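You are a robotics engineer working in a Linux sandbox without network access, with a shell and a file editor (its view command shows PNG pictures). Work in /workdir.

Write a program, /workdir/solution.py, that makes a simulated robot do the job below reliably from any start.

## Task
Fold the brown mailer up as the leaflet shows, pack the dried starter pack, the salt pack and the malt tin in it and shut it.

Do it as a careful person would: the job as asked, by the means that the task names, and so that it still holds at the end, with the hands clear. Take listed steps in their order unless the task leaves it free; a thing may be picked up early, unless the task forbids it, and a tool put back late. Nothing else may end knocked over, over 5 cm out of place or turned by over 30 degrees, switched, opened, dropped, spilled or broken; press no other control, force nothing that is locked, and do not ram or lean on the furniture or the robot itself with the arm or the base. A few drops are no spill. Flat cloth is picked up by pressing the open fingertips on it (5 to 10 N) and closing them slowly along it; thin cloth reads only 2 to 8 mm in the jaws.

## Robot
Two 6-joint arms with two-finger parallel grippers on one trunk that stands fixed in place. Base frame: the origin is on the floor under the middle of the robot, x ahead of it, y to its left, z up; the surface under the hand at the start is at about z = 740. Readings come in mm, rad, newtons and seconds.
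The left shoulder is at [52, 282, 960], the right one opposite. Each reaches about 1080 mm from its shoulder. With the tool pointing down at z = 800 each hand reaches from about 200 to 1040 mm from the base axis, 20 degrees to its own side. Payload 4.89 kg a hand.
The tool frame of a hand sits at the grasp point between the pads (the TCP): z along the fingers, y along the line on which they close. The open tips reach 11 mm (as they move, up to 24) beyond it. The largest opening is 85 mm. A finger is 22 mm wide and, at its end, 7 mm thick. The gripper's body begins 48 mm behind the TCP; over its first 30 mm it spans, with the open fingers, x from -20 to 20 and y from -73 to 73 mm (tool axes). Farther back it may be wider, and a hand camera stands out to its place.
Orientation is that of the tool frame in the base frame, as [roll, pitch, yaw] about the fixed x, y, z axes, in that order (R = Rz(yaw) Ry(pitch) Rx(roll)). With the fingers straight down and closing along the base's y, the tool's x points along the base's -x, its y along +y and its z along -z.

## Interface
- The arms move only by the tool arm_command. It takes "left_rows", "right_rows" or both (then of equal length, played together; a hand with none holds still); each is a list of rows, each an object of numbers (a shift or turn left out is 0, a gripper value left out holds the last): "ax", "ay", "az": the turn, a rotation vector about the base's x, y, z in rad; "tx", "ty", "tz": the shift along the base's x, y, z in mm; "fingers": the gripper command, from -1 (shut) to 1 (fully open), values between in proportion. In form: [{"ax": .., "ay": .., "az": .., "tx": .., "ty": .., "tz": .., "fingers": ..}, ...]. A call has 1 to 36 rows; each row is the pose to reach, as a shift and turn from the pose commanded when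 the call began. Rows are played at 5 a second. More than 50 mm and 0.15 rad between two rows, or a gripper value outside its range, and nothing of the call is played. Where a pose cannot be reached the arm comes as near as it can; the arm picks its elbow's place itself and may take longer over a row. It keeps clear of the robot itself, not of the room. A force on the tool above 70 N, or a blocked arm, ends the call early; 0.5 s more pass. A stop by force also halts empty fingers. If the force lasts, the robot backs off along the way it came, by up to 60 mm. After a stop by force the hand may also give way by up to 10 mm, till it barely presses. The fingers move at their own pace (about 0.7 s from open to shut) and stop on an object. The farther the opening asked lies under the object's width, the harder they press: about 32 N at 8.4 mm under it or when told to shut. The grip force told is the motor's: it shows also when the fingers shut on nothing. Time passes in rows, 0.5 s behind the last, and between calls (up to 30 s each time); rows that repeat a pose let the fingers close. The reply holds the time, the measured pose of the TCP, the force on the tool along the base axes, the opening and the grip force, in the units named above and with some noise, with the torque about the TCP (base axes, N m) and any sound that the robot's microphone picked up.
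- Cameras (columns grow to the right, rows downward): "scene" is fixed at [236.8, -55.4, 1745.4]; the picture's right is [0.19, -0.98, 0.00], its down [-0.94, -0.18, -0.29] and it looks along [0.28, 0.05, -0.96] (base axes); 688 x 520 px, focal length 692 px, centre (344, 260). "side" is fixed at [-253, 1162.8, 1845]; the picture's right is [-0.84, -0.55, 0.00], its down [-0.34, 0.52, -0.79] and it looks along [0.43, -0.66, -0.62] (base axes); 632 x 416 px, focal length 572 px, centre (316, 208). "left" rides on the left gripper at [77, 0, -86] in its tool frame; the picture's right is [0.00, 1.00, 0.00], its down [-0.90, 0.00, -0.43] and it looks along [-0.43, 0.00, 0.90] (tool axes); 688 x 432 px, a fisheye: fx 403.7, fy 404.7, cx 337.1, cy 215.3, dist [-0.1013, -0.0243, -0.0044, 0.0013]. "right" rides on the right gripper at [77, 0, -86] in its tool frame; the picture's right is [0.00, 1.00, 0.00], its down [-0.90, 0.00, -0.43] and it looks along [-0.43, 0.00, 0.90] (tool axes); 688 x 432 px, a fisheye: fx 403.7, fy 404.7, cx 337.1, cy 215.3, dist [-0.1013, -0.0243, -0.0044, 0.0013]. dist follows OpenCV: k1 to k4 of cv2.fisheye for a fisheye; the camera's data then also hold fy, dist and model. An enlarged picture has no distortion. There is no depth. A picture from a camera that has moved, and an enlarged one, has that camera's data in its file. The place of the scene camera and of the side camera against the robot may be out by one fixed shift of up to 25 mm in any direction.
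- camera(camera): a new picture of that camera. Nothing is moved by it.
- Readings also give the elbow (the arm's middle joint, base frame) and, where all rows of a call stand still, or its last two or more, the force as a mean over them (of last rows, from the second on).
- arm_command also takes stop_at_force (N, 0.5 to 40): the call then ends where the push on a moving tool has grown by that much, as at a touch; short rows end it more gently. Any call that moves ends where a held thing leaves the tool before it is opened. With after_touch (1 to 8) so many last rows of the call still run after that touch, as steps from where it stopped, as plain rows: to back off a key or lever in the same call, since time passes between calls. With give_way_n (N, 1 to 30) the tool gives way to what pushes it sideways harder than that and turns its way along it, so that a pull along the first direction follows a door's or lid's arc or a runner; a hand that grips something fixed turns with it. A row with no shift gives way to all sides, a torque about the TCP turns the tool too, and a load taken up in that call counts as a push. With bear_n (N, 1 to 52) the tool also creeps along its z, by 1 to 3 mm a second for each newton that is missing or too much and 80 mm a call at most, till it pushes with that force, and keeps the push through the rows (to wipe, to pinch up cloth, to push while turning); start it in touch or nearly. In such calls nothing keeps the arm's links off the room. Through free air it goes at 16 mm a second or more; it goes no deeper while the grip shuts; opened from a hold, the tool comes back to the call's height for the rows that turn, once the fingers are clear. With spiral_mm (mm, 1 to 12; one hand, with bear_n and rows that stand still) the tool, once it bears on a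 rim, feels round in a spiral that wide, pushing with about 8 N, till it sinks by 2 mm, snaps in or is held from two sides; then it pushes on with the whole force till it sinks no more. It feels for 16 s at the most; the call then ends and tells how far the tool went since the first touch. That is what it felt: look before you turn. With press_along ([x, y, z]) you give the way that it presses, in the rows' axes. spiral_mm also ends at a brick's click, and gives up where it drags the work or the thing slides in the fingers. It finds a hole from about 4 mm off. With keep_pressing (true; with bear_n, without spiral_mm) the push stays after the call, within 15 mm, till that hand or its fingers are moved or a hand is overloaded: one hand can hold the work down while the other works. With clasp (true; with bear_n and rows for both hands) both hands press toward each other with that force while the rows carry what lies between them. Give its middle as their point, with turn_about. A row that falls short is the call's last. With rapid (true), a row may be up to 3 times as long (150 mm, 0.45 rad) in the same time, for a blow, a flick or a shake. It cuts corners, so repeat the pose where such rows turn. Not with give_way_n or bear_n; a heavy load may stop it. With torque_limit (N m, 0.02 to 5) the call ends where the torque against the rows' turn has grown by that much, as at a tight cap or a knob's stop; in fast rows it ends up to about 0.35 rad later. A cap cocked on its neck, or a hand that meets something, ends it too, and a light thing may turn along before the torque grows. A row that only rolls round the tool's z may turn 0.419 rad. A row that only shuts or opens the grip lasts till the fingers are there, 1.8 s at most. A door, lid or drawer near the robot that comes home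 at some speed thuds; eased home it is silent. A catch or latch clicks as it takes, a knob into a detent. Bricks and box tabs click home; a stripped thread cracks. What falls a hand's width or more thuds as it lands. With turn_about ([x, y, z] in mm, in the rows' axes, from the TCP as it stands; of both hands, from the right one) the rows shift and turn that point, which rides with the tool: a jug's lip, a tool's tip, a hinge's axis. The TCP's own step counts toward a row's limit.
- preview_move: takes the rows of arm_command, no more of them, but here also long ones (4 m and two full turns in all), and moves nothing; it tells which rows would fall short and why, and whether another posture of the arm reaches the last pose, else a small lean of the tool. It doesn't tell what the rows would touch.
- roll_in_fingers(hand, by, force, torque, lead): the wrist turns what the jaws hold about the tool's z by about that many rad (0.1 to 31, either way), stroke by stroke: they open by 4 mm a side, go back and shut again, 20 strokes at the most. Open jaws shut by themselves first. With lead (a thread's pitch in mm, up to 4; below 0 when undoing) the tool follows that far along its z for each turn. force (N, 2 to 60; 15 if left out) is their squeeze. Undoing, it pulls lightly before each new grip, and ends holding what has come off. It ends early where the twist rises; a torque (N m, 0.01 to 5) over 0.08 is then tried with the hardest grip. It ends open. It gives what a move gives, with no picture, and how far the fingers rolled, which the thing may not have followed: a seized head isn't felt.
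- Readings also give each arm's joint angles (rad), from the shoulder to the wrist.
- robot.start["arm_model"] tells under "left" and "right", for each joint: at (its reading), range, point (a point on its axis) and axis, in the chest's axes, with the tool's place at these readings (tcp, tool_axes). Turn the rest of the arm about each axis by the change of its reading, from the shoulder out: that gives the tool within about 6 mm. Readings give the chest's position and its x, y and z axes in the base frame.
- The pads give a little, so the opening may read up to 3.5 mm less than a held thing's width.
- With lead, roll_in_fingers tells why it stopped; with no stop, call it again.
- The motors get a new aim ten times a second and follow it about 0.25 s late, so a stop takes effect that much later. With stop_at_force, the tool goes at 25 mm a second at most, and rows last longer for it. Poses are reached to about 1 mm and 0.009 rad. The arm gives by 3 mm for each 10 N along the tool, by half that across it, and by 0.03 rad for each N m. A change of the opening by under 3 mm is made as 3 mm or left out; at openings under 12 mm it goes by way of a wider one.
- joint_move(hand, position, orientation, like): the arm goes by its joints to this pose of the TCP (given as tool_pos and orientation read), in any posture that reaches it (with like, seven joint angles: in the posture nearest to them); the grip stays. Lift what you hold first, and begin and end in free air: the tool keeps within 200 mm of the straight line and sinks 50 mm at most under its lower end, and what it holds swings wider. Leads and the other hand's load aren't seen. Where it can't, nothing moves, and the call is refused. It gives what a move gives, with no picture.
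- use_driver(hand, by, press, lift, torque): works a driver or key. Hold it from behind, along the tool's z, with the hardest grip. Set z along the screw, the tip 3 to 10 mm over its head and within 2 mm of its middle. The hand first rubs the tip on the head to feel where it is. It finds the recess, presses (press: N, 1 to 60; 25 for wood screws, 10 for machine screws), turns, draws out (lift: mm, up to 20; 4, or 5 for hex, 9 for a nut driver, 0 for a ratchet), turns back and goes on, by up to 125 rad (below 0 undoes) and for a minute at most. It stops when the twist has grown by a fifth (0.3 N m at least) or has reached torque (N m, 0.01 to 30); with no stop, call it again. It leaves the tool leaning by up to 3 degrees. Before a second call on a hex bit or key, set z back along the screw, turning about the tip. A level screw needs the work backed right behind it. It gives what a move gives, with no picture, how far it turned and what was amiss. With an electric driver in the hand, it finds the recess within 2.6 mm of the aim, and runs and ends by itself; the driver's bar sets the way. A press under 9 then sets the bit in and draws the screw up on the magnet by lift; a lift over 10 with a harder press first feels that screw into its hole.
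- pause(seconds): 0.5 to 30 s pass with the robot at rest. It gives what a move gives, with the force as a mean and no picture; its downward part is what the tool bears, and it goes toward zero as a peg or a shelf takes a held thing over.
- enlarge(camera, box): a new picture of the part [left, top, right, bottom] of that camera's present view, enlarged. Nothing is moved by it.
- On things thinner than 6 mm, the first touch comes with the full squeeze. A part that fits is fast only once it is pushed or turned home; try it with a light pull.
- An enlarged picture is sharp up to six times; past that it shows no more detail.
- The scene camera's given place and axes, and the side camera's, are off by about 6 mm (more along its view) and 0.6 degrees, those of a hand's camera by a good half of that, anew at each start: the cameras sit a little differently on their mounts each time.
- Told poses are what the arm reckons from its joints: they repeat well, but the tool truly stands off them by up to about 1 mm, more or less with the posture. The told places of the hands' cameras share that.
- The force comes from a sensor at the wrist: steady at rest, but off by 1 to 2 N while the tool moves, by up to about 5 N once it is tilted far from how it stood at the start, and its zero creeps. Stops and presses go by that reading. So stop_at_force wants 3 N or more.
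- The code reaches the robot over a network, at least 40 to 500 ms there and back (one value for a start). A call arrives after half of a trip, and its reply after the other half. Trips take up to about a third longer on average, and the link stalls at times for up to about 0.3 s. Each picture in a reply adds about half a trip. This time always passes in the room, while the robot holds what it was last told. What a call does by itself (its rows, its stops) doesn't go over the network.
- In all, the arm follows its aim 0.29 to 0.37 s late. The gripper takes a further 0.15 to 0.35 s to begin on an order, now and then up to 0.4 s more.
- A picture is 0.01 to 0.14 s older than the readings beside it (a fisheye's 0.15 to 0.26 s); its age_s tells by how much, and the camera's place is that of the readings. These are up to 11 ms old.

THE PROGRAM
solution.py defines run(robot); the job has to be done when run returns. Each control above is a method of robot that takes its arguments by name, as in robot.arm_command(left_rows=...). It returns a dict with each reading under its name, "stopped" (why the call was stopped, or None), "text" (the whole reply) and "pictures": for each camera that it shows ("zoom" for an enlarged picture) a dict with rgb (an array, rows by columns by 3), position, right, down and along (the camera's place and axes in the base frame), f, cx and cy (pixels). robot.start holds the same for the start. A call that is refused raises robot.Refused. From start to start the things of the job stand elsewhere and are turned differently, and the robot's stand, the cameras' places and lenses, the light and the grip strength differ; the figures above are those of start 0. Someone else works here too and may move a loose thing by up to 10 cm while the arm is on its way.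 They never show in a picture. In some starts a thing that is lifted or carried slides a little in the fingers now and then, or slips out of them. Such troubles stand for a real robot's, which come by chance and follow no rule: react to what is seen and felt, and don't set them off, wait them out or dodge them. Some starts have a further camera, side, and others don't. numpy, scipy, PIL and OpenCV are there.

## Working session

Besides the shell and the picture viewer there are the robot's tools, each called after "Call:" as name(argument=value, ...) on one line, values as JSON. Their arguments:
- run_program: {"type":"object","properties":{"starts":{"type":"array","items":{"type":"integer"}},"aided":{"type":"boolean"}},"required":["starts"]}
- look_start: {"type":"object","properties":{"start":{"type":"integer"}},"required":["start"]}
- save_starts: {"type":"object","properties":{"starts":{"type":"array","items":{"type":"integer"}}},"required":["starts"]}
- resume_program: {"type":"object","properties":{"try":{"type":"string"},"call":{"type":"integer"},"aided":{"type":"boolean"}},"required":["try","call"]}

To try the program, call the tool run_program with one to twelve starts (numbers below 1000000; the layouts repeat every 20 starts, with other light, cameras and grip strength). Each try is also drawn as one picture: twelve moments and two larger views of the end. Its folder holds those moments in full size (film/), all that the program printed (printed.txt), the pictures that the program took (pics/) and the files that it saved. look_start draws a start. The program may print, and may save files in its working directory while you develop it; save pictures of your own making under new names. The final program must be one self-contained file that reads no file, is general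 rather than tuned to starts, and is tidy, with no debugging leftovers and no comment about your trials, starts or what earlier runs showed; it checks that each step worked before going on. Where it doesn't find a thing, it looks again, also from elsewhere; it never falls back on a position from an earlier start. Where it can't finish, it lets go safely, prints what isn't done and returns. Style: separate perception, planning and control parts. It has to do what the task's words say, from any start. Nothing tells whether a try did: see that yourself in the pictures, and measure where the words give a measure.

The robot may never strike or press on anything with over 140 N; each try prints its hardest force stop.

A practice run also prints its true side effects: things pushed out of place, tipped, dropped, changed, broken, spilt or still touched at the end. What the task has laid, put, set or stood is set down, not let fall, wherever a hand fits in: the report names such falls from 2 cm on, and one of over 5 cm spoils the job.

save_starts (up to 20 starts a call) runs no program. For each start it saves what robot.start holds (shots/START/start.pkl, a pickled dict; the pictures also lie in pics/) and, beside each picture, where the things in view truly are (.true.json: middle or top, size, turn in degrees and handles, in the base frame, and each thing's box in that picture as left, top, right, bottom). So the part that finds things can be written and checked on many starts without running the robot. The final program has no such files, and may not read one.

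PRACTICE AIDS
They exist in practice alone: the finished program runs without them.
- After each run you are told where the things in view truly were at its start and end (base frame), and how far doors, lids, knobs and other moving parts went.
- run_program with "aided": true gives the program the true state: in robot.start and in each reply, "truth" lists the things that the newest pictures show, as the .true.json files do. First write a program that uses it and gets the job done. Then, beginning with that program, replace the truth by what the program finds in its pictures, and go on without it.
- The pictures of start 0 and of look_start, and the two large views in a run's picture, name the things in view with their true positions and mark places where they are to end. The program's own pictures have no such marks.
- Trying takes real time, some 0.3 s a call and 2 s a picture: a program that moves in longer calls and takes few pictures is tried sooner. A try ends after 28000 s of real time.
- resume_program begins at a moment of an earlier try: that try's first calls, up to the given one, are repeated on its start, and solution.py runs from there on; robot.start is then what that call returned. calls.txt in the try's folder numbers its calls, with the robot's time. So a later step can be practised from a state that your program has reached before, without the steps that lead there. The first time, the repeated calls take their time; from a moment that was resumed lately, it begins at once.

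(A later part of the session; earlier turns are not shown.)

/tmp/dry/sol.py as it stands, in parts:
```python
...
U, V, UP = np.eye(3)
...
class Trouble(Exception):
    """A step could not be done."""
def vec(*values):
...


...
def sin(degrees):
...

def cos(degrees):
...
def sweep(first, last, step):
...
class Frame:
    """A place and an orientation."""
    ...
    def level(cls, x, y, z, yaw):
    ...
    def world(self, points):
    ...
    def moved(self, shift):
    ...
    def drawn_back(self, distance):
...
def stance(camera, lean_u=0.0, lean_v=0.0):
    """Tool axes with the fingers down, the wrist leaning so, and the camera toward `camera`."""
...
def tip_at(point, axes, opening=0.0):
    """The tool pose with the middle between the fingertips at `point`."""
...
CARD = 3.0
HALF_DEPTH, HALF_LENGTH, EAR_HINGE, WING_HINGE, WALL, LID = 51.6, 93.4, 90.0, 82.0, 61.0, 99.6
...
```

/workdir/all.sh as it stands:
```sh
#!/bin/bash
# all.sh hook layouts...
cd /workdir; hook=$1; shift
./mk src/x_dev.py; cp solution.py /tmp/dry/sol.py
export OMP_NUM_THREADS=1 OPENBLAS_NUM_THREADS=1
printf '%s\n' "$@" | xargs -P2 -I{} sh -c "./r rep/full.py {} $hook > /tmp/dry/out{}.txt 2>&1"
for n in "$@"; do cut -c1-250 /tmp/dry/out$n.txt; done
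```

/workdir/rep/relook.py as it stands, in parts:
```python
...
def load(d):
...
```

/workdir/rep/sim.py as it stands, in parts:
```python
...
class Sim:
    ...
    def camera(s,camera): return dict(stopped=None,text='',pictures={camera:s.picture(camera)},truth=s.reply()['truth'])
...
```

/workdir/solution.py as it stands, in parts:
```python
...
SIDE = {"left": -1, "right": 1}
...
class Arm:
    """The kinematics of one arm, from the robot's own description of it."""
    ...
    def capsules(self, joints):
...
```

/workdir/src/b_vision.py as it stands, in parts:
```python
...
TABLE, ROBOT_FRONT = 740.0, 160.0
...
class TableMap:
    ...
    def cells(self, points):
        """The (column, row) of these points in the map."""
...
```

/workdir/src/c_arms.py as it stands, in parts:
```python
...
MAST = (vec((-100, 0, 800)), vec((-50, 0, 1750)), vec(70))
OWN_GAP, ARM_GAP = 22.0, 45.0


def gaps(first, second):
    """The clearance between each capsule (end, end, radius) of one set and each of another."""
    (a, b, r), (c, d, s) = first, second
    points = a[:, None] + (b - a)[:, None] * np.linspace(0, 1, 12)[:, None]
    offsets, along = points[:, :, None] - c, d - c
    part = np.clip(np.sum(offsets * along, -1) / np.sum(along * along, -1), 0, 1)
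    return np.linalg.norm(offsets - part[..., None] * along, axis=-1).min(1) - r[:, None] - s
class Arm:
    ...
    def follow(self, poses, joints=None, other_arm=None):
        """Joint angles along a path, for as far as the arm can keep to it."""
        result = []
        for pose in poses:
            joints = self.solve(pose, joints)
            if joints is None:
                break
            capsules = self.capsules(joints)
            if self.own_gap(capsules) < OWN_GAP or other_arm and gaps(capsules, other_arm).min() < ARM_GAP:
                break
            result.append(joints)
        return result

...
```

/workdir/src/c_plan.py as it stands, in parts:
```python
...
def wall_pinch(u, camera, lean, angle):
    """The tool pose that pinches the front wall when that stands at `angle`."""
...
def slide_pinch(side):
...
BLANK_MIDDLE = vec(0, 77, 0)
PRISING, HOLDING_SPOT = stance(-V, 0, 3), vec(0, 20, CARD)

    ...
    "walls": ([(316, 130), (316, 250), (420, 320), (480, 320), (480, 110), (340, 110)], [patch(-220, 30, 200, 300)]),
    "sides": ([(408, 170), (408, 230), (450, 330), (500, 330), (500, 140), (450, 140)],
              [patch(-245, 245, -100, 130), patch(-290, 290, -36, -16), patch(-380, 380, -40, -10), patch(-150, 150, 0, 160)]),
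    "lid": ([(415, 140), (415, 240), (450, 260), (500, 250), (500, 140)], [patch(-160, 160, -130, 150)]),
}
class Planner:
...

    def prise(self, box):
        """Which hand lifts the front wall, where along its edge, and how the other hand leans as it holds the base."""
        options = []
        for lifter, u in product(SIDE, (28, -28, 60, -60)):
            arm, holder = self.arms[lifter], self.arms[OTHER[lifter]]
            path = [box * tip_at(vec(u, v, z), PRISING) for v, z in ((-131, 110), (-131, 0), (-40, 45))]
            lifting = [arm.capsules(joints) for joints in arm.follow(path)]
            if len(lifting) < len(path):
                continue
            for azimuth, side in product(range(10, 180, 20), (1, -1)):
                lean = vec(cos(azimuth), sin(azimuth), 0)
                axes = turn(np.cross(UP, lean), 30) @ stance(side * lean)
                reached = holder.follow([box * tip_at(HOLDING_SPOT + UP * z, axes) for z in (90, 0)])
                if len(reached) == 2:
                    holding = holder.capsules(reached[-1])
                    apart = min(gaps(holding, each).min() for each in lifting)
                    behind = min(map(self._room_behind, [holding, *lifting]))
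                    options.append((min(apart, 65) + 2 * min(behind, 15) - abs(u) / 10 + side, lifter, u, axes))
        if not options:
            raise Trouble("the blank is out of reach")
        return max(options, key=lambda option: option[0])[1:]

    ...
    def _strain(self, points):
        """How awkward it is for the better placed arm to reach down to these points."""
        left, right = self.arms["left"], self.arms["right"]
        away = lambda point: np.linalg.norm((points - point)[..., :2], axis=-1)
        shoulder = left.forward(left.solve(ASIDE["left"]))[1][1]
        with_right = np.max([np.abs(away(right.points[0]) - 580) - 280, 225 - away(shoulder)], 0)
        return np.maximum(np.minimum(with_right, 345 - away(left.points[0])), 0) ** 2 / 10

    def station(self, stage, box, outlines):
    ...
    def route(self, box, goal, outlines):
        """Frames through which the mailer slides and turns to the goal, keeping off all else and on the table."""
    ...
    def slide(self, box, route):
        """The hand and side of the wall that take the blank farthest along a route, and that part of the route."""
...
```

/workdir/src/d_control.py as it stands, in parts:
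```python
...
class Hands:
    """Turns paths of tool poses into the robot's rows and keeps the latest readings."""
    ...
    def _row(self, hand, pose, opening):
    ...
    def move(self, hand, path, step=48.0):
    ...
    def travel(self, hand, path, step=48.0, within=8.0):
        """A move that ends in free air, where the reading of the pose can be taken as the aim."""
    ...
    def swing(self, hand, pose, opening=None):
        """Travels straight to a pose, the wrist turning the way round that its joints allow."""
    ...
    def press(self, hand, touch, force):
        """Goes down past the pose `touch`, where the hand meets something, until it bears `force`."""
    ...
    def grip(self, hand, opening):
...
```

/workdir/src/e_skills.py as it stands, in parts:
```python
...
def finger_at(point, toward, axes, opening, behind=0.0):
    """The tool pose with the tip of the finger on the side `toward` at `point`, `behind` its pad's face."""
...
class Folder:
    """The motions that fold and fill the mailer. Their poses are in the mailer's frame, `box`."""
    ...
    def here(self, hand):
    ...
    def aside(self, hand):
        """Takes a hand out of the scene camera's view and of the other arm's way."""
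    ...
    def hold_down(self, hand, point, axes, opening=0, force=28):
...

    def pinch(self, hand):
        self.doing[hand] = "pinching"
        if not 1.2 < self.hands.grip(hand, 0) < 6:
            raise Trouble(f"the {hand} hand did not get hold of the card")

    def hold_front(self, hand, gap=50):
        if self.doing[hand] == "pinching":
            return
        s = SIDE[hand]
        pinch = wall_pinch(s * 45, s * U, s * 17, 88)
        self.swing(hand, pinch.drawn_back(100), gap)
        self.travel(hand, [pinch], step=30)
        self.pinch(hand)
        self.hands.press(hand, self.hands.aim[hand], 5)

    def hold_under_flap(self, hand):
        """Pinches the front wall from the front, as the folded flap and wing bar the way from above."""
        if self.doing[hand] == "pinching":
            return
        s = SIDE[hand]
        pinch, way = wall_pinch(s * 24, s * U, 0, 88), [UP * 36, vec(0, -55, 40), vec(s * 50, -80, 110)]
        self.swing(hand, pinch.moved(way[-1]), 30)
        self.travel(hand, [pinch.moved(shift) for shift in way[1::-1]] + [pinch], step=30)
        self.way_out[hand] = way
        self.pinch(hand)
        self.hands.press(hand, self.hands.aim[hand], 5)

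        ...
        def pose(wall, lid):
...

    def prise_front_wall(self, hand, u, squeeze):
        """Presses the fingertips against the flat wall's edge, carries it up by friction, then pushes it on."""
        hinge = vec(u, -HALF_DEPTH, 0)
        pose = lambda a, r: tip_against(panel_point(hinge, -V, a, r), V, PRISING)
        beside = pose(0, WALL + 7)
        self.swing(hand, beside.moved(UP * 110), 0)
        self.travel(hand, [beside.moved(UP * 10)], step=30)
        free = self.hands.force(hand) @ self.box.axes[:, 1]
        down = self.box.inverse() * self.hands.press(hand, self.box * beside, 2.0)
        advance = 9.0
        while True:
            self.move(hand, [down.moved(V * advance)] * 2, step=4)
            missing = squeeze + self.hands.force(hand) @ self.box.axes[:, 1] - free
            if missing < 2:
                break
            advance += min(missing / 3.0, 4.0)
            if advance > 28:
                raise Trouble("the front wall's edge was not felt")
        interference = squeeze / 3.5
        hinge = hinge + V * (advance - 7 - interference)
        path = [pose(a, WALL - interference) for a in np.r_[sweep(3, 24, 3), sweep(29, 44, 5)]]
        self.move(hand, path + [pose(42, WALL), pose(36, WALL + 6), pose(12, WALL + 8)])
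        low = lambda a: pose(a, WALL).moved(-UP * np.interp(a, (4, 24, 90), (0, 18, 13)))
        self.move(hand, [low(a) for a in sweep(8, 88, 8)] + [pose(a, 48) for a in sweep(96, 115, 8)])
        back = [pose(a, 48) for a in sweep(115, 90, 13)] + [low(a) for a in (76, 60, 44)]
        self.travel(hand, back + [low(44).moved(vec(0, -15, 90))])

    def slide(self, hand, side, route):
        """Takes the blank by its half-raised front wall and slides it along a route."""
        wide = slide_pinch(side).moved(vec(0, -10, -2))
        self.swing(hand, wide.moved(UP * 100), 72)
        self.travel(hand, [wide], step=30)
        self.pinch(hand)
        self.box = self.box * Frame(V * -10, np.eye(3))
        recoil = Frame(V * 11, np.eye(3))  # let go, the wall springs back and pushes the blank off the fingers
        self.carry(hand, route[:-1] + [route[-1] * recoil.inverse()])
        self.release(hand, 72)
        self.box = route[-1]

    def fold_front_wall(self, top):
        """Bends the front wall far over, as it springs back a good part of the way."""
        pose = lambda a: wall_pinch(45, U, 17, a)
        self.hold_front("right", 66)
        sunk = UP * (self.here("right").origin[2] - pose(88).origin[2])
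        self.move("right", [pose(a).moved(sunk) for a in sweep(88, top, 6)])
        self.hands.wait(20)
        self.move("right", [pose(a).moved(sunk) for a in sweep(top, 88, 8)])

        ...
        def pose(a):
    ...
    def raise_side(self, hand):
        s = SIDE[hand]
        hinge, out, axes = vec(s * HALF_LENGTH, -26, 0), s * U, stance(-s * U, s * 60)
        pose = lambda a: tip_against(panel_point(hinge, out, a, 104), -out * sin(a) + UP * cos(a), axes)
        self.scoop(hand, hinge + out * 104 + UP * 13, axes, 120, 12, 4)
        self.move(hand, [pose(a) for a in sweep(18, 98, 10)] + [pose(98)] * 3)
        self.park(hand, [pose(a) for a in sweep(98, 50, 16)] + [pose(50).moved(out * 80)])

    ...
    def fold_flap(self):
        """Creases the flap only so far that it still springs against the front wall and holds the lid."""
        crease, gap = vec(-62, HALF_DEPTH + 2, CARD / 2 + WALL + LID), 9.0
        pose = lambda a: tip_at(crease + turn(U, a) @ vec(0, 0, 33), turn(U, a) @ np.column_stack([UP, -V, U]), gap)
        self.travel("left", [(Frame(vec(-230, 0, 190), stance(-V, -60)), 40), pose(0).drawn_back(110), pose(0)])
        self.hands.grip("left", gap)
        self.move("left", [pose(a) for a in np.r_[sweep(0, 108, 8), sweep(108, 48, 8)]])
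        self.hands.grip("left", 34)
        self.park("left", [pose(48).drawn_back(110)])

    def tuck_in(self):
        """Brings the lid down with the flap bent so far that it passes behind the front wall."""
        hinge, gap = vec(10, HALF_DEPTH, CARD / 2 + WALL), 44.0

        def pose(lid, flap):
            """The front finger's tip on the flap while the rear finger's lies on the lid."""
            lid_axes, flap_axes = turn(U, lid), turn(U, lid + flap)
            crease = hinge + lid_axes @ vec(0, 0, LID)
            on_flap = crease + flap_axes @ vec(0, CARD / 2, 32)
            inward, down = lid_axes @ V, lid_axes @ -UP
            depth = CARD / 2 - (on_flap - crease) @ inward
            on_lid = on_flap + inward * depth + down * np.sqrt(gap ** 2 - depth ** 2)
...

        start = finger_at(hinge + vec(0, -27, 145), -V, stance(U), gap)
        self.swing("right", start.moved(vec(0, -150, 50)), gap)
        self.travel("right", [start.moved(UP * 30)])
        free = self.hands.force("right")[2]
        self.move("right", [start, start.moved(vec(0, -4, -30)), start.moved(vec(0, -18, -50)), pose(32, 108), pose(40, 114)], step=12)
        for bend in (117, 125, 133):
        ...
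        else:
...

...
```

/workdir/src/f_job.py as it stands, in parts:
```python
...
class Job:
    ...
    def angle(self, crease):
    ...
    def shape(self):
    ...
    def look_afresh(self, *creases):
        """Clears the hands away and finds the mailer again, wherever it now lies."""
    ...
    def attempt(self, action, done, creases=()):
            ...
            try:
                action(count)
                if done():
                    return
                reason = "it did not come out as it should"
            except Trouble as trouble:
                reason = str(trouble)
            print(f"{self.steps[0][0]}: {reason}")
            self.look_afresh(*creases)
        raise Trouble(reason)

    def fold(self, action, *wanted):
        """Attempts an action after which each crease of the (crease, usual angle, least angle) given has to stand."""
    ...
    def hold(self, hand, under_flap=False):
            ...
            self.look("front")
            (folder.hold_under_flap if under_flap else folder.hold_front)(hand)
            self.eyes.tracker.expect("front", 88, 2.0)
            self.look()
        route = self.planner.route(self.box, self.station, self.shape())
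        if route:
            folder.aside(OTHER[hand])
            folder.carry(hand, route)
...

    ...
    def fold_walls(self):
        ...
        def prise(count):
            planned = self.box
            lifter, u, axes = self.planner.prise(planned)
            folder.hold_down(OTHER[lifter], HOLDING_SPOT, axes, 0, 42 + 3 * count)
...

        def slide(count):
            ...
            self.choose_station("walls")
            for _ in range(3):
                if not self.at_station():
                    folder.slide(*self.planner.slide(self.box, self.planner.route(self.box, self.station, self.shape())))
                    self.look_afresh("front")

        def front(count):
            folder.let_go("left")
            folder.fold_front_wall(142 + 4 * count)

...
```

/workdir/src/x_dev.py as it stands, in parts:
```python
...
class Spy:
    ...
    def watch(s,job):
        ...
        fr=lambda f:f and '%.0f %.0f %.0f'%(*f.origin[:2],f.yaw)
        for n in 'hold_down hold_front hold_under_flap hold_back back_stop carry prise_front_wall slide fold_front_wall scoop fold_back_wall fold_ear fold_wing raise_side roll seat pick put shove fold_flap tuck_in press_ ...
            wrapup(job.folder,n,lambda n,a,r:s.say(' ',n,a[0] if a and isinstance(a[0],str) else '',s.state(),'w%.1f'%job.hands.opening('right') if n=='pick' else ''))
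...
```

View /workdir/runs/027_start23/film.png

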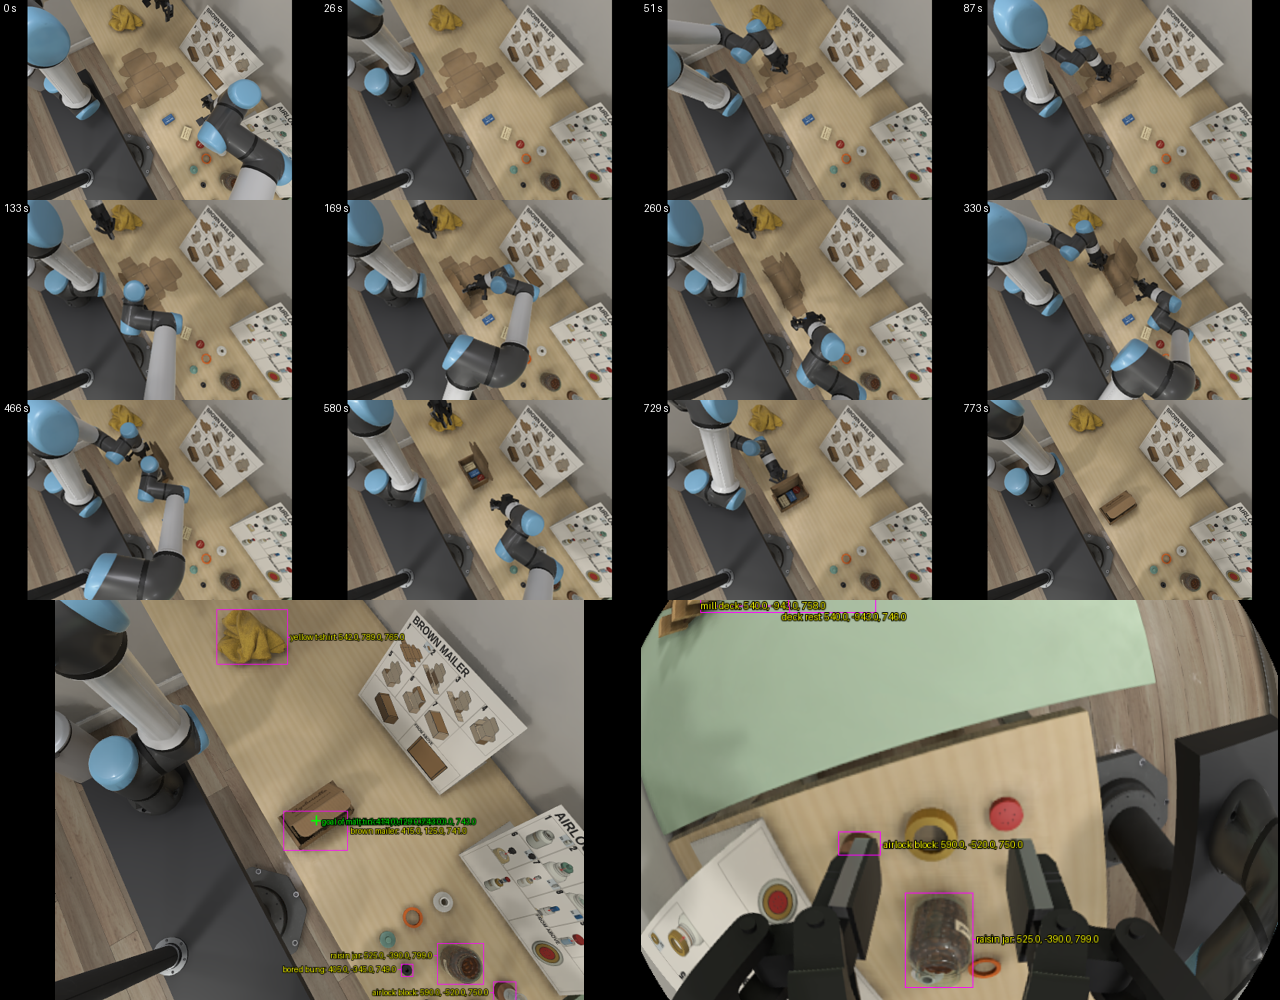

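```bash
cd /workdir && ./mk src/x_dev.py && cat > /tmp/low.py <<'E'
import pickle,numpy as np,sys
exec(open('/workdir/solution.py').read().split('# ---------------- development')[0])
np.set_printoptions(precision=0,suppress=True,linewidth=200)
n=sys.argv[1]; st=pickle.load(open(f'/workdir/shots/{n}/start.pkl','rb')); arms={h:Arm(st,h) for h in SIDE}
R=pickle.load(open(f'/tmp/dry/{n}/rec.pkl','rb')); cur={}
def flush(h):
    if h in cur: print(h,*cur.pop(h)[1])
for i,r in enumerate(R):
    for h in SIDE:
        a,b,rad=arms[h].capsules(r[5][h]); P=np.vstack([a[4:8],b[4:8]]); z=P[:,2]-np.tile(rad[4:8],2)-740; k=z.argmin()
        if z[k]<135:
            if h not in cur or z[k]<cur[h][0]: cur[h]=(z[k],(i,r[0][:18],'low %.0f'%z[k],'cap',4+k%4,P[k],'tcp',r[4][h][0],'elbow',a[4],'wrist1',b[4],np.degrees(r[5][h])))
        else: flush(h)
E
./r /tmp/low.py 18
```

```text
left 190 raising the front  low 123 cap 6 [579. 234. 905.] tcp [585. 239. 764.] elbow [ 272.  391. 1327.] wrist1 [ 489.  367. 1002.] [   6.   30.  116.  148.   92. -132.]
left 213 raising the front  low 129 cap 6 [574. 230. 911.] tcp [579. 233. 770.] elbow [ 266.  389. 1331.] wrist1 [ 486.  364. 1007.] [   7.   29.  116.  148.   92. -131.]
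right 161 raising the front  low 99 cap 6 [359. 154. 881.] tcp [425. 180. 758.] elbow [ 237. -175. 1259.] wrist1 [360. -13. 923.] [ 53.  45. 104. 175. 105.  27.]
right 453 raising the front  low 76 cap 6 [429. 113. 858.] tcp [322. 154. 774.] elbow [ 299. -231. 1257.] wrist1 [516. -67. 975.] [ 37.  46.  90. 100.  46. -59.]
left 485 raising the front  low 54 cap 6 [609. 458. 836.] tcp [576. 309. 765.] elbow [ 312.  533. 1283.] wrist1 [510. 628. 959.] [-26.  40. 105.  99.  47.  33.]
right 511 raising the front  low 108 cap 6 [287. 139. 890.] tcp [324. 190. 762.] elbow [ 212. -190. 1284.] wrist1 [314. -43. 935.] [ 55.  40. 112. 179.  90.  36.]
right 546 raising the front  low 105 cap 6 [326. -31. 887.] tcp [327.  23. 755.] elbow [ 225. -295. 1331.] wrist1 [ 320. -228.  957.] [ 35.  29. 134. 176.  72. -53.]
left 660 folding in the ear low 60 cap 6 [538. 487. 842.] tcp [504. 373. 771.] elbow [ 269.  542. 1309.] wrist1 [436. 645. 970.] [-32.  35. 115. 100.  52. -53.]
right 792 folding in the ear low 43 cap 6 [ 236. -164.  825.] tcp [346.  87. 774.] elbow [ 343. -236. 1219.] wrist1 [ 314. -254.  828.] [ 32.  53. 132. 232.  50.  57.]
right 849 raising the outer  low 54 cap 6 [ 397. -111.  836.] tcp [397.  12. 765.] elbow [ 370. -335. 1238.] wrist1 [ 338. -343.  847.] [ 14.  49. 136. 208.  33. 117.]
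left 949 raising the outer  low 54 cap 6 [397. 631. 836.] tcp [397. 478. 765.] elbow [ 177.  600. 1327.] wrist1 [260. 736. 969.] [-59.  30. 126. 100.  63.  17.]
left 971 raising the outer  low 115 cap 6 [397. 623. 897.] tcp [398. 500. 831.] elbow [ 146.  546. 1357.] wrist1 [ 260.  729. 1029.] [-58.  21. 126.  91.  63.  17.]
right 1093 locking the side w low 131 cap 6 [386. 140. 913.] tcp [411. 140. 773.] elbow [ 228. -215. 1293.] wrist1 [ 399.  -18. 1000.] [ 49.  39. 100. 145.  98.  49.]
left 1203 locking the side w low 131 cap 6 [385. 321. 913.] tcp [410. 320. 773.] elbow [ 158.  424. 1374.] wrist1 [256. 436. 994.] [ -7.  13. 152. 175.  89.  -7.]
right 1279 packing the three  low 118 cap 6 [446. -41. 900.] tcp [495. -42. 766.] elbow [ 252. -291. 1317.] wrist1 [ 399. -200.  965.] [ 32.  33. 121. 171. 100.  30.]
right 1300 packing the three  low 121 cap 6 [382. 209. 903.] tcp [431. 208. 770.] elbow [ 233. -168. 1256.] wrist1 [394.  56. 976.] [ 54.  46.  89. 147. 106.  53.]
right 1327 packing the three  low 130 cap 6 [381. 214. 912.] tcp [430. 213. 790.] elbow [ 230. -169. 1258.] wrist1 [394.  60. 985.] [ 55.  46.  89. 146. 106.  53.]
right 1361 packing the three  low 127 cap 6 [ 226. -164.  909.] tcp [ 242. -170.  768.] elbow [ 115. -376. 1379.] wrist1 [ 200. -321. 1001.] [ 33.   9. 155. 169.  96.  53.]
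right 1386 packing the three  low 130 cap 6 [396. 252. 912.] tcp [413. 252. 771.] elbow [ 243. -157. 1239.] wrist1 [ 427.   97. 1004.] [ 54.  49.  78. 131.  96.  54.]
right 1444 packing the three  low 130 cap 6 [299. -99. 912.] tcp [314. -99. 771.] elbow [ 159. -343. 1366.] wrist1 [ 279. -261. 1003.] [ 35.  17. 141. 163.  93.  32.]
right 1465 packing the three  low 133 cap 6 [391. 225. 915.] tcp [406. 225. 774.] elbow [ 238. -173. 1256.] wrist1 [ 422.   69. 1008.] [ 53.  46.  84. 133.  95.  53.]
left 1652 folding the lid's  low 110 cap 6 [478. 435. 892.] tcp [478. 293. 892.] elbow [ 240.  531. 1329.] wrist1 [408. 641. 992.] [ -33.   30.  119.   59.   33. -108.]
right 1792 folding the lid's  low 101 cap 6 [ 353. -111.  883.] tcp [481. 138. 855.] elbow [ 319. -266. 1260.] wrist1 [ 427. -205.  888.] [ 29.  45. 116. 216.  53.  67.]
left 1976 shutting the lid low 52 cap 6 [457. 422. 834.] tcp [456. 285. 776.] elbow [ 243.  528. 1328.] wrist1 [336. 587. 952.] [-32.  30. 134. 113.  40.  32.]
```

```bash
cd /workdir && cat > /tmp/x_prev2.py <<'E'

def run(robot):
    H=Hands(robot)
    for hand,ys in (('right',(60,115,175,235)),('left',(175,290))):
      for y in ys:
        for az in (180,150,120,210):
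            o=[]
            for x in (150,170,190,210):
                cam=vec(cos(az),sin(az),0); axes=stance(cam,3,0); p=tip_at(vec(x,y,740),axes)
                rows=[H._row(hand,Frame(vec(400,y,960),axes),None),H._row(hand,p.moved(UP*150),None),H._row(hand,p,None)]
                t=robot.preview_move(**{hand+'_rows':rows})['text']
                m=re.findall(r"row (\d+): ([^;]*); short by ([\d.]+)",t)
                o.append('ok' if 'every row' in t else ','.join('%s%s%.0f'%(a,'B' if 'body' in b else 'A' if 'other arm' in b else 'x',float(c)) for a,b,c in m) or t[:150])
            print(hand,y,az,*o)
E
./mk /tmp/x_prev2.py
```

```text
(no output)
```

Call:
run_program(starts=[39], aided=true)

```text
start 39: the program ran to its end; ended at 10 s after 96 calls; force stops 0; side effects: none; picture: runs/028_start39/film.png
truly, at the start (base frame, mm): brown mailer middle [297.0, 175.0, 741.0], turned -90.0 degrees; dried starter pack middle [323.0, -165.0, 748.0], turned 4.0 degrees; brown mailer inside top [301.0, 175.0, 743.0], turned -90.0 degrees; salt pack middle [487.0, -152.0, 748.0], turned -68.0 degrees; malt tin middle [515.0, -10.0, 748.0], turned 152.0 degrees; leaflet middle [704.0, -390.0, 873.0], turned -90.0 degrees; lid disc middle [490.0, -260.0, 750.0], turned -90.0 degrees; brown mailer left lid wing middle [459.0, 280.0, 741.0], turned to 0.0 degrees (shut 90.0, open 0.0); leaflet middle [743.0, 99.0, 873.0], turned -96.0 degrees; brown mailer tuck flap middle [536.0, 176.0, 741.0], turned to -0.0 degrees (shut 90.0, open 0.0); raisin jar middle [425.0, -390.0, 799.0], turned -90.0 degrees; brown mailer lid middle [460.0, 175.0, 741.0], turned to -0.0 degrees (shut 90.0, open 0.0); brown mailer left back ear middle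 [377.0, 288.0, 741.0], turned to 0.0 degrees (shut 90.0, open 0.0); jar seal middle [395.0, -250.0, 745.0], turned -90.0 degrees; brown mailer back wall middle [379.0, 175.0, 741.0], turned to -0.0 degrees (shut 90.0, open 0.0); brown mailer right lid wing middle [460.0, 71.0, 741.0], turned to 0.0 degrees (shut 90.0, open 0.0)
truly, at the end (base frame, mm): brown mailer middle [297.0, 175.0, 741.0], turned -90.0 degrees; dried starter pack middle [323.0, -165.0, 748.0], turned 4.0 degrees; brown mailer inside top [301.0, 175.0, 743.0], turned -90.0 degrees; salt pack middle [487.0, -152.0, 748.0], turned -68.0 degrees; malt tin middle [515.0, -10.0, 748.0], turned 152.0 degrees; leaflet middle [704.0, -390.0, 873.0], turned -90.0 degrees; lid disc middle [490.0, -260.0, 750.0], turned -90.0 degrees; brown mailer left lid wing middle [459.0, 280.0, 741.0], turned to 0.0 degrees (shut 90.0, open 0.0); leaflet middle [743.0, 99.0, 873.0], turned -96.0 degrees; brown mailer tuck flap middle [536.0, 176.0, 741.0], turned to -0.0 degrees (shut 90.0, open 0.0); raisin jar middle [425.0, -390.0, 799.0], turned -90.0 degrees; brown mailer lid middle [460.0, 175.0, 741.0], turned to -0.0 degrees (shut 90.0, open 0.0); brown mailer left back ear middle [377.0, 288.0, 741.0], turned to 0.0 degrees (shut 90.0, open 0.0); jar seal middle [395.0, -250.0, 745.0], turned -90.0 degrees; brown mailer back wall middle [379.0, 175.0, 741.0], turned to -0.0 degrees (shut 90.0, open 0.0); brown mailer right lid wing middle [460.0, 71.0, 741.0], turned to 0.0 degrees (shut 90.0, open 0.0)
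truly, parts that move: brown mailer left lid wing turns from 90 (shut) to 0 (open) degrees: 0 at the start, 0 to 0 on the way, 0 at the end; brown mailer tuck flap turns from 90 (shut) to 0 (open) degrees: -0 at the start, -0 to -0 on the way, -0 at the end; brown mailer lid turns from 90 (shut) to 0 (open) degrees: -0 at the start, -0 to -0 on the way, -0 at the end; brown mailer left back ear turns from 90 (shut) to 0 (open) degrees: 0 at the start, 0 to 0 on the way, 0 at the end; brown mailer back wall turns from 90 (shut) to 0 (open) degrees: -0 at the start, -0 to -0 on the way, -0 at the end; brown mailer right lid wing turns from 90 (shut) to 0 (open) degrees: 0 at the start, 0 to 0 on the way, 0 at the end
right 60 180 3B49 3B48 ok ok
right 60 150 3B48 3B48 3B48 ok
right 60 120 3B46 3B46 3B46 3B44
right 60 210 3B48 3B48 3B46 ok
right 115 180 3B49 3B48 ok ok
right 115 150 3B48 3B48 3B48 ok
right 115 120 3B46 3B46 3B46 3B44
right 115 210 3B48 3B48 3B48 ok
right 175 180 2A8 3B48 ok ok
right 175 150 2A65 2A45 2A25 2A6
right 175 120 2A55 2A36 2A16 3B44
right 175 210 2A33 2A12 3B48 ok
right 235 180 2A90 2A70 2A51 2A32
right 235 150 2A88 2A70 2A51 2A30
right 235 120 2A54 2A34 2A13 3B44
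right 235 210 2A49 2A29 2A8 ok
left 175 180 3B49 3B48 ok ok
left 175 150 3B48 3B48 3B46 ok
left 175 120 3B46 3B46 3B46 3B44
left 175 210 3B48 3B48 3B46 ok
left 290 180 2B63 2B45 2B27 2B9
left 290 150 2B47 2B31 2B13 3B141
left 290 120 2B69 2B48 2B28 2B9
left 290 210 2B54 2B37 2B19 3B150
```

```bash
cd /workdir && cat > /tmp/x_drag.py <<'E'

def run(robot):
    H=Hands(robot); F=Folder(H); np.set_printoptions(precision=1,suppress=True)
    def box():
        t=[x for x in robot.camera(camera='scene')['truth'] if x['name']=='brown mailer'][0]; return Frame.level(*t['centre'][:2],740,t['yaw'])
    F.aside('left'); F.box=box()
    for force,step,opening,sg in ((8,12,0,1),(20,12,0,-1),(20,30,40,1),(4,30,0,-1),(35,12,0,1)):
        way=vec(sg,0,0); p=F.box.world(vec(0,77,CARD))+way*40
        touch=tip_at(p,stance(-V),opening)
        H.swing('right',touch.moved(UP*40),opening); H.travel('right',[touch.moved(UP*10)],step=30)
        d=H.press('right',touch,force); f0=H.force('right'); H.move('right',[d.moved(way*50)],step=step); f1=H.force('right')
        H.move('right',[(H.aim['right'],opening+20 if opening else 0)]*2+[touch.moved(way*50+UP*40)]); b=box()
        print(force,step,opening,sg,'moved',b.origin-F.box.origin,round(b.yaw-F.box.yaw),f0,f1); F.box=b
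E
./mk /tmp/x_drag.py
```

```text
(no output)
```

Call:
run_program(starts=[39], aided=true)

```text
start 39: the program ran to its end; ended at 46 s after 35 calls; force stops 0; side effects: none; picture: runs/029_start39/film.png
truly, at the start (base frame, mm): brown mailer middle [297.0, 175.0, 741.0], turned -90.0 degrees; dried starter pack middle [323.0, -165.0, 748.0], turned 4.0 degrees; brown mailer inside top [301.0, 175.0, 743.0], turned -90.0 degrees; salt pack middle [487.0, -152.0, 748.0], turned -68.0 degrees; malt tin middle [515.0, -10.0, 748.0], turned 152.0 degrees; leaflet middle [704.0, -390.0, 873.0], turned -90.0 degrees; lid disc middle [490.0, -260.0, 750.0], turned -90.0 degrees; brown mailer left lid wing middle [459.0, 280.0, 741.0], turned to 0.0 degrees (shut 90.0, open 0.0); leaflet middle [743.0, 99.0, 873.0], turned -96.0 degrees; brown mailer tuck flap middle [536.0, 176.0, 741.0], turned to -0.0 degrees (shut 90.0, open 0.0); raisin jar middle [425.0, -390.0, 799.0], turned -90.0 degrees; brown mailer lid middle [460.0, 175.0, 741.0], turned to -0.0 degrees (shut 90.0, open 0.0); brown mailer left back ear middle [377.0, 288.0, 741.0], turned to 0.0 degrees (shut 90.0, open 0.0); jar seal middle [395.0, -250.0, 745.0], turned -90.0 degrees; brown mailer back wall middle [379.0, 175.0, 741.0], turned to -0.0 degrees (shut 90.0, open 0.0); brown mailer right lid wing middle [460.0, 71.0, 741.0], turned to 0.0 degrees (shut 90.0, open 0.0)
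truly, at the end (base frame, mm): brown mailer middle [365.0, 180.0, 742.0], turned -88.0 degrees; dried starter pack middle [323.0, -165.0, 748.0], turned 4.0 degrees; brown mailer inside top [369.0, 180.0, 743.0], turned -88.0 degrees; salt pack middle [487.0, -152.0, 748.0], turned -68.0 degrees; malt tin middle [515.0, -10.0, 748.0], turned 152.0 degrees; brown mailer back wall middle [447.0, 182.0, 742.0], turned to -0.1 degrees (shut 90.0, open 0.0); brown mailer lid middle [527.0, 184.0, 742.0], turned to 0.1 degrees (shut 90.0, open 0.0); brown mailer right lid wing middle [530.0, 80.0, 742.0], turned to 0.6 degrees (shut 90.0, open 0.0); brown mailer left lid wing middle [525.0, 289.0, 742.0], turned to 0.5 degrees (shut 90.0, open 0.0); brown mailer right back ear middle [449.0, 70.0, 742.0], turned to 0.7 degrees (shut 90.0, open 0.0); brown mailer tuck flap middle [604.0, 186.0, 742.0], turned to 0.4 degrees (shut 90.0, open 0.0); brown mailer left back ear middle [443.0, 295.0, 742.0], turned to 0.5 degrees (shut 90.0, open 0.0); brown mailer right outer wall middle [368.0, 56.0, 742.0], turned to 0.0 degrees (shut 90.0, open 0.0); brown mailer left outer wall middle [362.0, 304.0, 742.0], turned to 0.0 degrees (shut 90.0, open 0.0); brown mailer right wall top middle [369.0, 22.0, 742.0], turned to 0.0 degrees (shut 90.0, open 0.0); brown mailer left wall top middle [361.0, 338.0, 742.0], turned to -0.0 degrees (shut 90.0, open 0.0)
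truly, parts that move: brown mailer left lid wing turns from 90 (shut) to 0 (open) degrees: 0 at the start, 0 to 0.5 on the way, 0.5 at the end; brown mailer tuck flap turns from 90 (shut) to 0 (open) degrees: -0 at the start, -0 to 0.4 on the way, 0.4 at the end; brown mailer lid turns from 90 (shut) to 0 (open) degrees: -0 at the start, -0.1 to 0.2 on the way, 0.1 at the end; brown mailer left back ear turns from 90 (shut) to 0 (open) degrees: 0 at the start, 0 to 0.5 on the way, 0.5 at the end; brown mailer back wall turns from 90 (shut) to 0 (open) degrees: -0 at the start, -0.1 to -0 on the way, -0.1 at the end; brown mailer right lid wing turns from 90 (shut) to 0 (open) degrees: 0 at the start, 0 to 0.6 on the way, 0.6 at the end; brown mailer right back ear turns from 90 (shut) to 0 (open) degrees: 0 at the start, 0 to 0.7 on the way, 0.7 at the end; brown mailer right outer wall turns from 90 (shut) to 0 (open) degrees: -0 at the start, -0 to 0.2 on the way, 0 at the end
8 12 0 1 moved [33.  1.  0.] 1 [-0.8 -2.7  7.1] [-4.5 -0.2  8.9]
20 12 0 -1 moved [-27.   1.   0.] -1 [-4.1 -2.5 18.6] [ 6.1 -1.5 16. ]
20 30 40 1 moved [28.  1.  0.] 1 [-1.8 -3.8 18.2] [-7.8  0.2 16.8]
4 30 0 -1 moved [-14.   1.   0.] 0 [-0.2 -1.9  4.6] [1.4 0.4 3.7]
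35 12 0 1 moved [48.  1.  0.] 1 [-6.9 -8.9 31.6] [-13.3   0.6  30.3]
```

```bash
cd /workdir && python3 - <<'E'
def edit(p,*pairs):
    s=open(p).read()
    for a,b in pairs:
        if isinstance(a,tuple): i=s.index(a[0]); j=s.index(a[1],i); s=s[:i]+b+s[j:]
        else: assert s.count(a)==1,(p,a,s.count(a)); s=s.replace(a,b)
    open(p,'w').write(s)
open('rep/ed.py','w').write('''def edit(p,*pairs):
    p='/workdir/src/'+p; s=open(p).read()
    for a,b in pairs:
        if isinstance(a,tuple): i=s.index(a[0]); j=s.index(a[1],i); s=s[:i]+b+s[j:]
        else: assert s.count(a)==1,(p,a,s.count(a)); s=s.replace(a,b)
    open(p,'w').write(s)
''')
edit('src/c_arms.py',
("OWN_GAP, ARM_GAP = 22.0, 45.0\n",'''OWN_GAP, ARM_GAP = 22.0, 45.0
KNUCKLES = np.array(list(product((-20, 20), (-73, 73), [-48])), float)


def meets_deck(pose):
    """Whether the gripper comes too near the deck on which the arms stand."""
    x, _, z = pose.world(KNUCKLES).T
    return np.any((x < ROBOT_FRONT) & (z < TABLE + 135))
'''),
("            if joints is None:\n                break\n            capsules","            if joints is None or meets_deck(pose):\n                break\n            capsules"))
edit('src/c_plan.py',
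("PRISING, HOLDING_SPOT = stance(-V, 0, 3), vec(0, 20, CARD)","PRISING, PRISING_SPOT, HOLDING_SPOT = stance(-V, 0, 3), vec(0, -131, 0), vec(0, 20, CARD)"),
("[(408, 170), (408, 230), (450, 330), (500, 330), (500, 140), (450, 140)]","[(425, 250), (450, 330), (500, 330), (500, 250)]"),
("[(415, 140), (415, 240), (450, 260), (500, 250), (500, 140)]","[(415, 180), (415, 240), (450, 260), (500, 250), (500, 180)]"),
("    def prise(self, box):\n",'''    def overhang(self, point):
        """How much too near the table's edge this point is for a fingertip to stand there."""
        column = np.clip(int(self.table.cells(point)[0]), 0, self.table.edge.shape[1] - 1)
        return self.table.edge[0, column] + 18 - point[0]

    def prise(self, box):
'''),
("""            path = [box * tip_at(vec(u, v, z), PRISING) for v, z in ((-131, 110), (-131, 0), (-40, 45))]
""","""            path = [box * tip_at(PRISING_SPOT + (u, v, z), PRISING) for v, z in ((0, 110), (0, 0), (91, 45))]
"""),
("            if len(lifting) < len(path):\n","            if len(lifting) < len(path) or self.overhang(path[1].origin) > 0:\n"),
("        return np.maximum(np.minimum(with_right, 345 - away(left.points[0])), 0) ** 2 / 10\n",
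 "        by_deck = np.maximum(ROBOT_FRONT + 85 - points[..., 0], 0)\n        return np.maximum(np.minimum(with_right, 345 - away(left.points[0])), by_deck) ** 2 / 10\n"))
edit('src/e_skills.py',
(("    def pinch(self, hand):","    def hold_under_flap"),'''    def pinch(self, hand):
        self.doing[hand] = "pinching"
        if self.hands.grip(hand, 0) > 5:
            self.move(hand, [self.here(hand).moved(UP * 5)] * 4)
        if not 1.2 < self.hands.opening(hand) < 6:
            raise Trouble(f"the {hand} hand did not get hold of the card")

    def take_front(self, hand, pinch, angle):
        """Pinches the front wall, which leans out at `angle`. The hand rises with its edge, or it would jam against the table."""
        out, rise = -V * 18 * cos(angle), UP * WALL * (1 - sin(angle))
        low = pinch.moved(out - rise)
        self.swing(hand, pinch.moved(out).drawn_back(100), 50 + 40 * cos(angle))
        self.travel(hand, [low], step=30)
        self.doing[hand] = "pinching"
        closing = [(low.moved(rise * part), 24 * (1 - part)) for part in np.arange(5) / 4]
        self.move(hand, closing[:1] * 3 + closing + [pinch])
        self.pinch(hand)

    def hold_front(self, hand, angle=86):
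        if self.doing[hand] != "pinching":
            s = SIDE[hand]
            self.take_front(hand, wall_pinch(s * 45, s * U, s * 17, 88), angle)
            self.hands.press(hand, self.hands.aim[hand], 5)

'''),
("    def prise_front_wall(self, hand, u, squeeze):\n",'''    def drag(self, distance):
        """Draws the flat blank away from the robot under the right fingertips, which slip a little."""
        way = U @ self.box.axes
        self.hold_down("right", BLANK_MIDDLE + way * 40 + UP * CARD, self.box.axes.T @ stance(-V), 0, 32)
        self.move("right", [self.here("right").moved(way * distance * 1.15)], step=12)

    def prise_front_wall(self, hand, u, squeeze):
'''),
(("    def slide(self, hand, side, route):","        recoil = "),'''    def slide(self, hand, side, route, angle):
        """Takes the blank by its half-raised front wall and slides it along a route."""
        self.take_front(hand, slide_pinch(side), angle)
'''),
("def fold_front_wall(self, top):","def fold_front_wall(self, angle, top):"),
('self.hold_front("right", 66)','self.hold_front("right", angle)'),
("s * U, stance(-s * U, s * 60)","s * U, stance(-s * U, s * 48)"),
("np.r_[sweep(0, 108, 8), sweep(108, 48, 8)]","np.r_[sweep(0, 112, 8), sweep(112, 48, 8)]"),
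("""        start = finger_at(hinge + vec(0, -27, 145), -V, stance(U), gap)
        self.swing("right", start.moved(vec(0, -150, 50)), gap)
        self.travel("right", [start.moved(UP * 30)])
""","""        above = lambda v, z: finger_at(hinge + vec(0, v, z), -V, stance(U), gap)
        self.swing("right", above(-177, 195), gap)
        self.travel("right", [above(-15, 175)])
"""),
("[start, start.moved(vec(0, -4, -30)), start.moved(vec(0, -18, -50)), pose(32, 108), pose(40, 114)]","[above(-15, 140), above(-18, 125), above(-30, 113), above(-45, 95), pose(32, 108), pose(40, 114)]"))
edit('src/f_job.py',
("""                action(count)
                if done():
                    return
                reason = "it did not come out as it should"
            except Trouble as trouble:
                reason = str(trouble)
            print(f"{self.steps[0][0]}: {reason}")
            self.look_afresh(*creases)
""","""                action(count)
                if not done():
                    self.look_afresh(*creases)
                if done():
                    return
                reason = "it did not come out as it should"
            except Trouble as trouble:
                reason = str(trouble)
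                self.look_afresh(*creases)
            print(f"{self.steps[0][0]}: {reason}")
"""),
("            (folder.hold_under_flap if under_flap else folder.hold_front)(hand)\n","""            if under_flap:
                folder.hold_under_flap(hand)
            else:
                folder.hold_front(hand, self.angle("front"))
"""),
("            planned = self.box\n","""            for _ in range(3):
                overhang = self.planner.overhang(self.box.world(PRISING_SPOT))
                if overhang > 0:
                    folder.drag(overhang + 8)
                    self.look_afresh()
            planned = self.box
"""),
("                    folder.slide(*self.planner.slide(self.box, self.planner.route(self.box, self.station, self.shape())))\n",
"""                    route = self.planner.route(self.box, self.station, self.shape())
                    folder.slide(*self.planner.slide(self.box, route), self.angle("front"))
"""),
("folder.fold_front_wall(142 + 4 * count)",'folder.fold_front_wall(self.angle("front"), 142 + 4 * count)'))
edit('src/x_dev.py',("'hold_down hold_front","'drag hold_down hold_front"))
E
grep -n "table\b\|edge" rep/seen.py | head; ./all.sh "" 19 2; ./hits.sh 19 2; ./r /tmp/low.py 19 | cut -c1-150 | grep -E "outer|ear"; head -16 /tmp/dry/19/log.txt | cut -c1-160
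```

```text
10:    edge=[180,284,180,284,236,228,284,180,332,233,180,276,231,188,284,284,235,185,188,180][n]
12:    return dict(mailer=g('brown mailer'),items=[g(k) for k in ITEMS],leaflet=(L[0],L[1],L[2]+90)),edge
15:        kw,s.edge=layout(n); s.real=pickle.load(open(f'/workdir/shots/{n}/start.pkl','rb')); s.wall=kw['leaflet'][0]+105; r=np.random.default_rng(seed+n); s.ready=False
20:            c[i]={'table':(.80,.70,.52),'leaflet':(.85,.85,.85),'malt tin':(.5,.12,.12),'salt pack':(.15,.3,.5),'dried starter pack':(.86,.78,.58)}.get(g,(.56,.43,.28) if g in [p[0] for p in PAN] else c[i])
38:        col=s.col[gid].copy(); hit=(eye+D.reshape(-1,3)*dist[:,None])/K; tb=gid==s.m.geom('table').id
39:        col[tb&(hit[:,0]<s.edge)]=(.36,.33,.30); col[tb&(hit[:,0]>s.wall)]=(.6,.6,.6); col*=(.62+.38*np.abs(nr.reshape(-1,3)@[-.35,.3,.89]))[:,None]
packing the three things: the dried starter pack was not found
packing the three things: the dried starter pack was not found
packing the three things: the dried starter pack was not found
Stopped: the dried starter pack was not found. Not done: packing the three things; folding the lid's flap and wings; shutting the lid.
19 sim 535 real 59 {'lid': 6, 'tuck flap': 0, 'left lid wing': 0, 'right lid wing': 0} [array([ 449., -136.,    7.]), array([437.,  28.,   7.]), array([54., 24., 10.])]
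The mailer is folded, packed and shut.
2 sim 722 real 84 {} [array([-48.,   4.,  10.]), array([ 6.,  6., 10.]), array([56., 26., 10.])]
== 19 328,206 464,286 
== 2 344,254 472,326 456,222 
left 720 folding in the ear low 60 cap 6 [578. 543. 842.] tcp [544. 429. 771.] elbow [ 285.  566. 1290.] wrist1 [473. 696. 971.] [-34.  39. 105.  93. 
right 861 folding in the ear low 41 cap 6 [ 282. -111.  823.] tcp [386. 143. 774.] elbow [ 334. -219. 1216.] wrist1 [ 365. -197.  826.] [ 35.  53. 121
right 916 raising the outer  low 82 cap 6 [438. -95. 864.] tcp [438.  40. 769.] elbow [ 318. -337. 1288.] wrist1 [ 382. -318.  902.] [ 16.  40. 131. 1
left 1027 raising the outer  low 82 cap 6 [435. 667. 864.] tcp [436. 531. 769.] elbow [ 176.  583. 1335.] wrist1 [288. 750. 999.] [-56.  28. 121. 106.
  21 t 40 map edge 180 back 648 {'malt': ['515 -8 -90'], 'drie': ['325 -162 -85'], 'salt': ['488 -148 -160']} sc 0.87,0.27,0.17,0.88,0.39,0.19,0.87,0.19,0.19
  21 t 40 gauged 297 175 -90 err(0.1 -0.1 0.1) [[-8.3, 5.3, 3.1, 0.0, 0.0, -0.4], [0.1, -1.4, -0.7, 0.0, -0.0, 0.0], [-0.6, -1.4, 2.0, 0.1, -0.1, -0.3]] 
  24 t 49   hold_down right err(0.1 -0.1 0.1) R[-0.   0.1 32.3] w-0.0  maxF 32 
  25 t 50   drag  err(0.2 -41.8 0.1) R[ -0.  -15.7  32.3] w-0.0  maxF 37 
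  29 t 58 look 339 175 -90 L2030 err(0.3 -0.5 0.2) maxF 36 sc 0.93
  29 t 58 plan right 60 [ 1.7 -4.7 -8.7] 
  32 t 65   hold_down left err(0.3 -0.6 0.2) L[-0.1  0.4 41.3] w-0.0  maxF 41 
  33 t 65 look 339 175 -90 L1545 err(0.3 -0.4 0.1) sc 0.70
  42 t 87   prise_front_wall right err(0.1 -2.4 -0.5) fw=59 L[-0.1  1.1 41.2] w-0.0  maxF 41 
  49 t102 look 342 175 -89 L1845 err(0.3 -0.6 0.2) maxF 41 sc 0.96
  52 t102 map edge 180 back 640 {'malt': ['515 -8 -90'], 'drie': ['325 -162 -85'], 'salt': ['488 -150 -155']} sc 0.89,0.27,0.18,0.88,0.39,0.19,0.87,0.31,0.27
  52 t102 station walls 328 206 -90 
  52 t102 plan slide right 2 of 2 328 206 -90 
  57 t115   carry right err(0.0 -0.4 0.2) fw=85 R[0.4 0.3 0.5] w2.6  
  59 t118   slide right err(-0.0 -9.5 -0.1) fw=59  
  63 t126 look 337 206 -90 L1855 err(0.1 -0.8 0.1) sc 0.94
```

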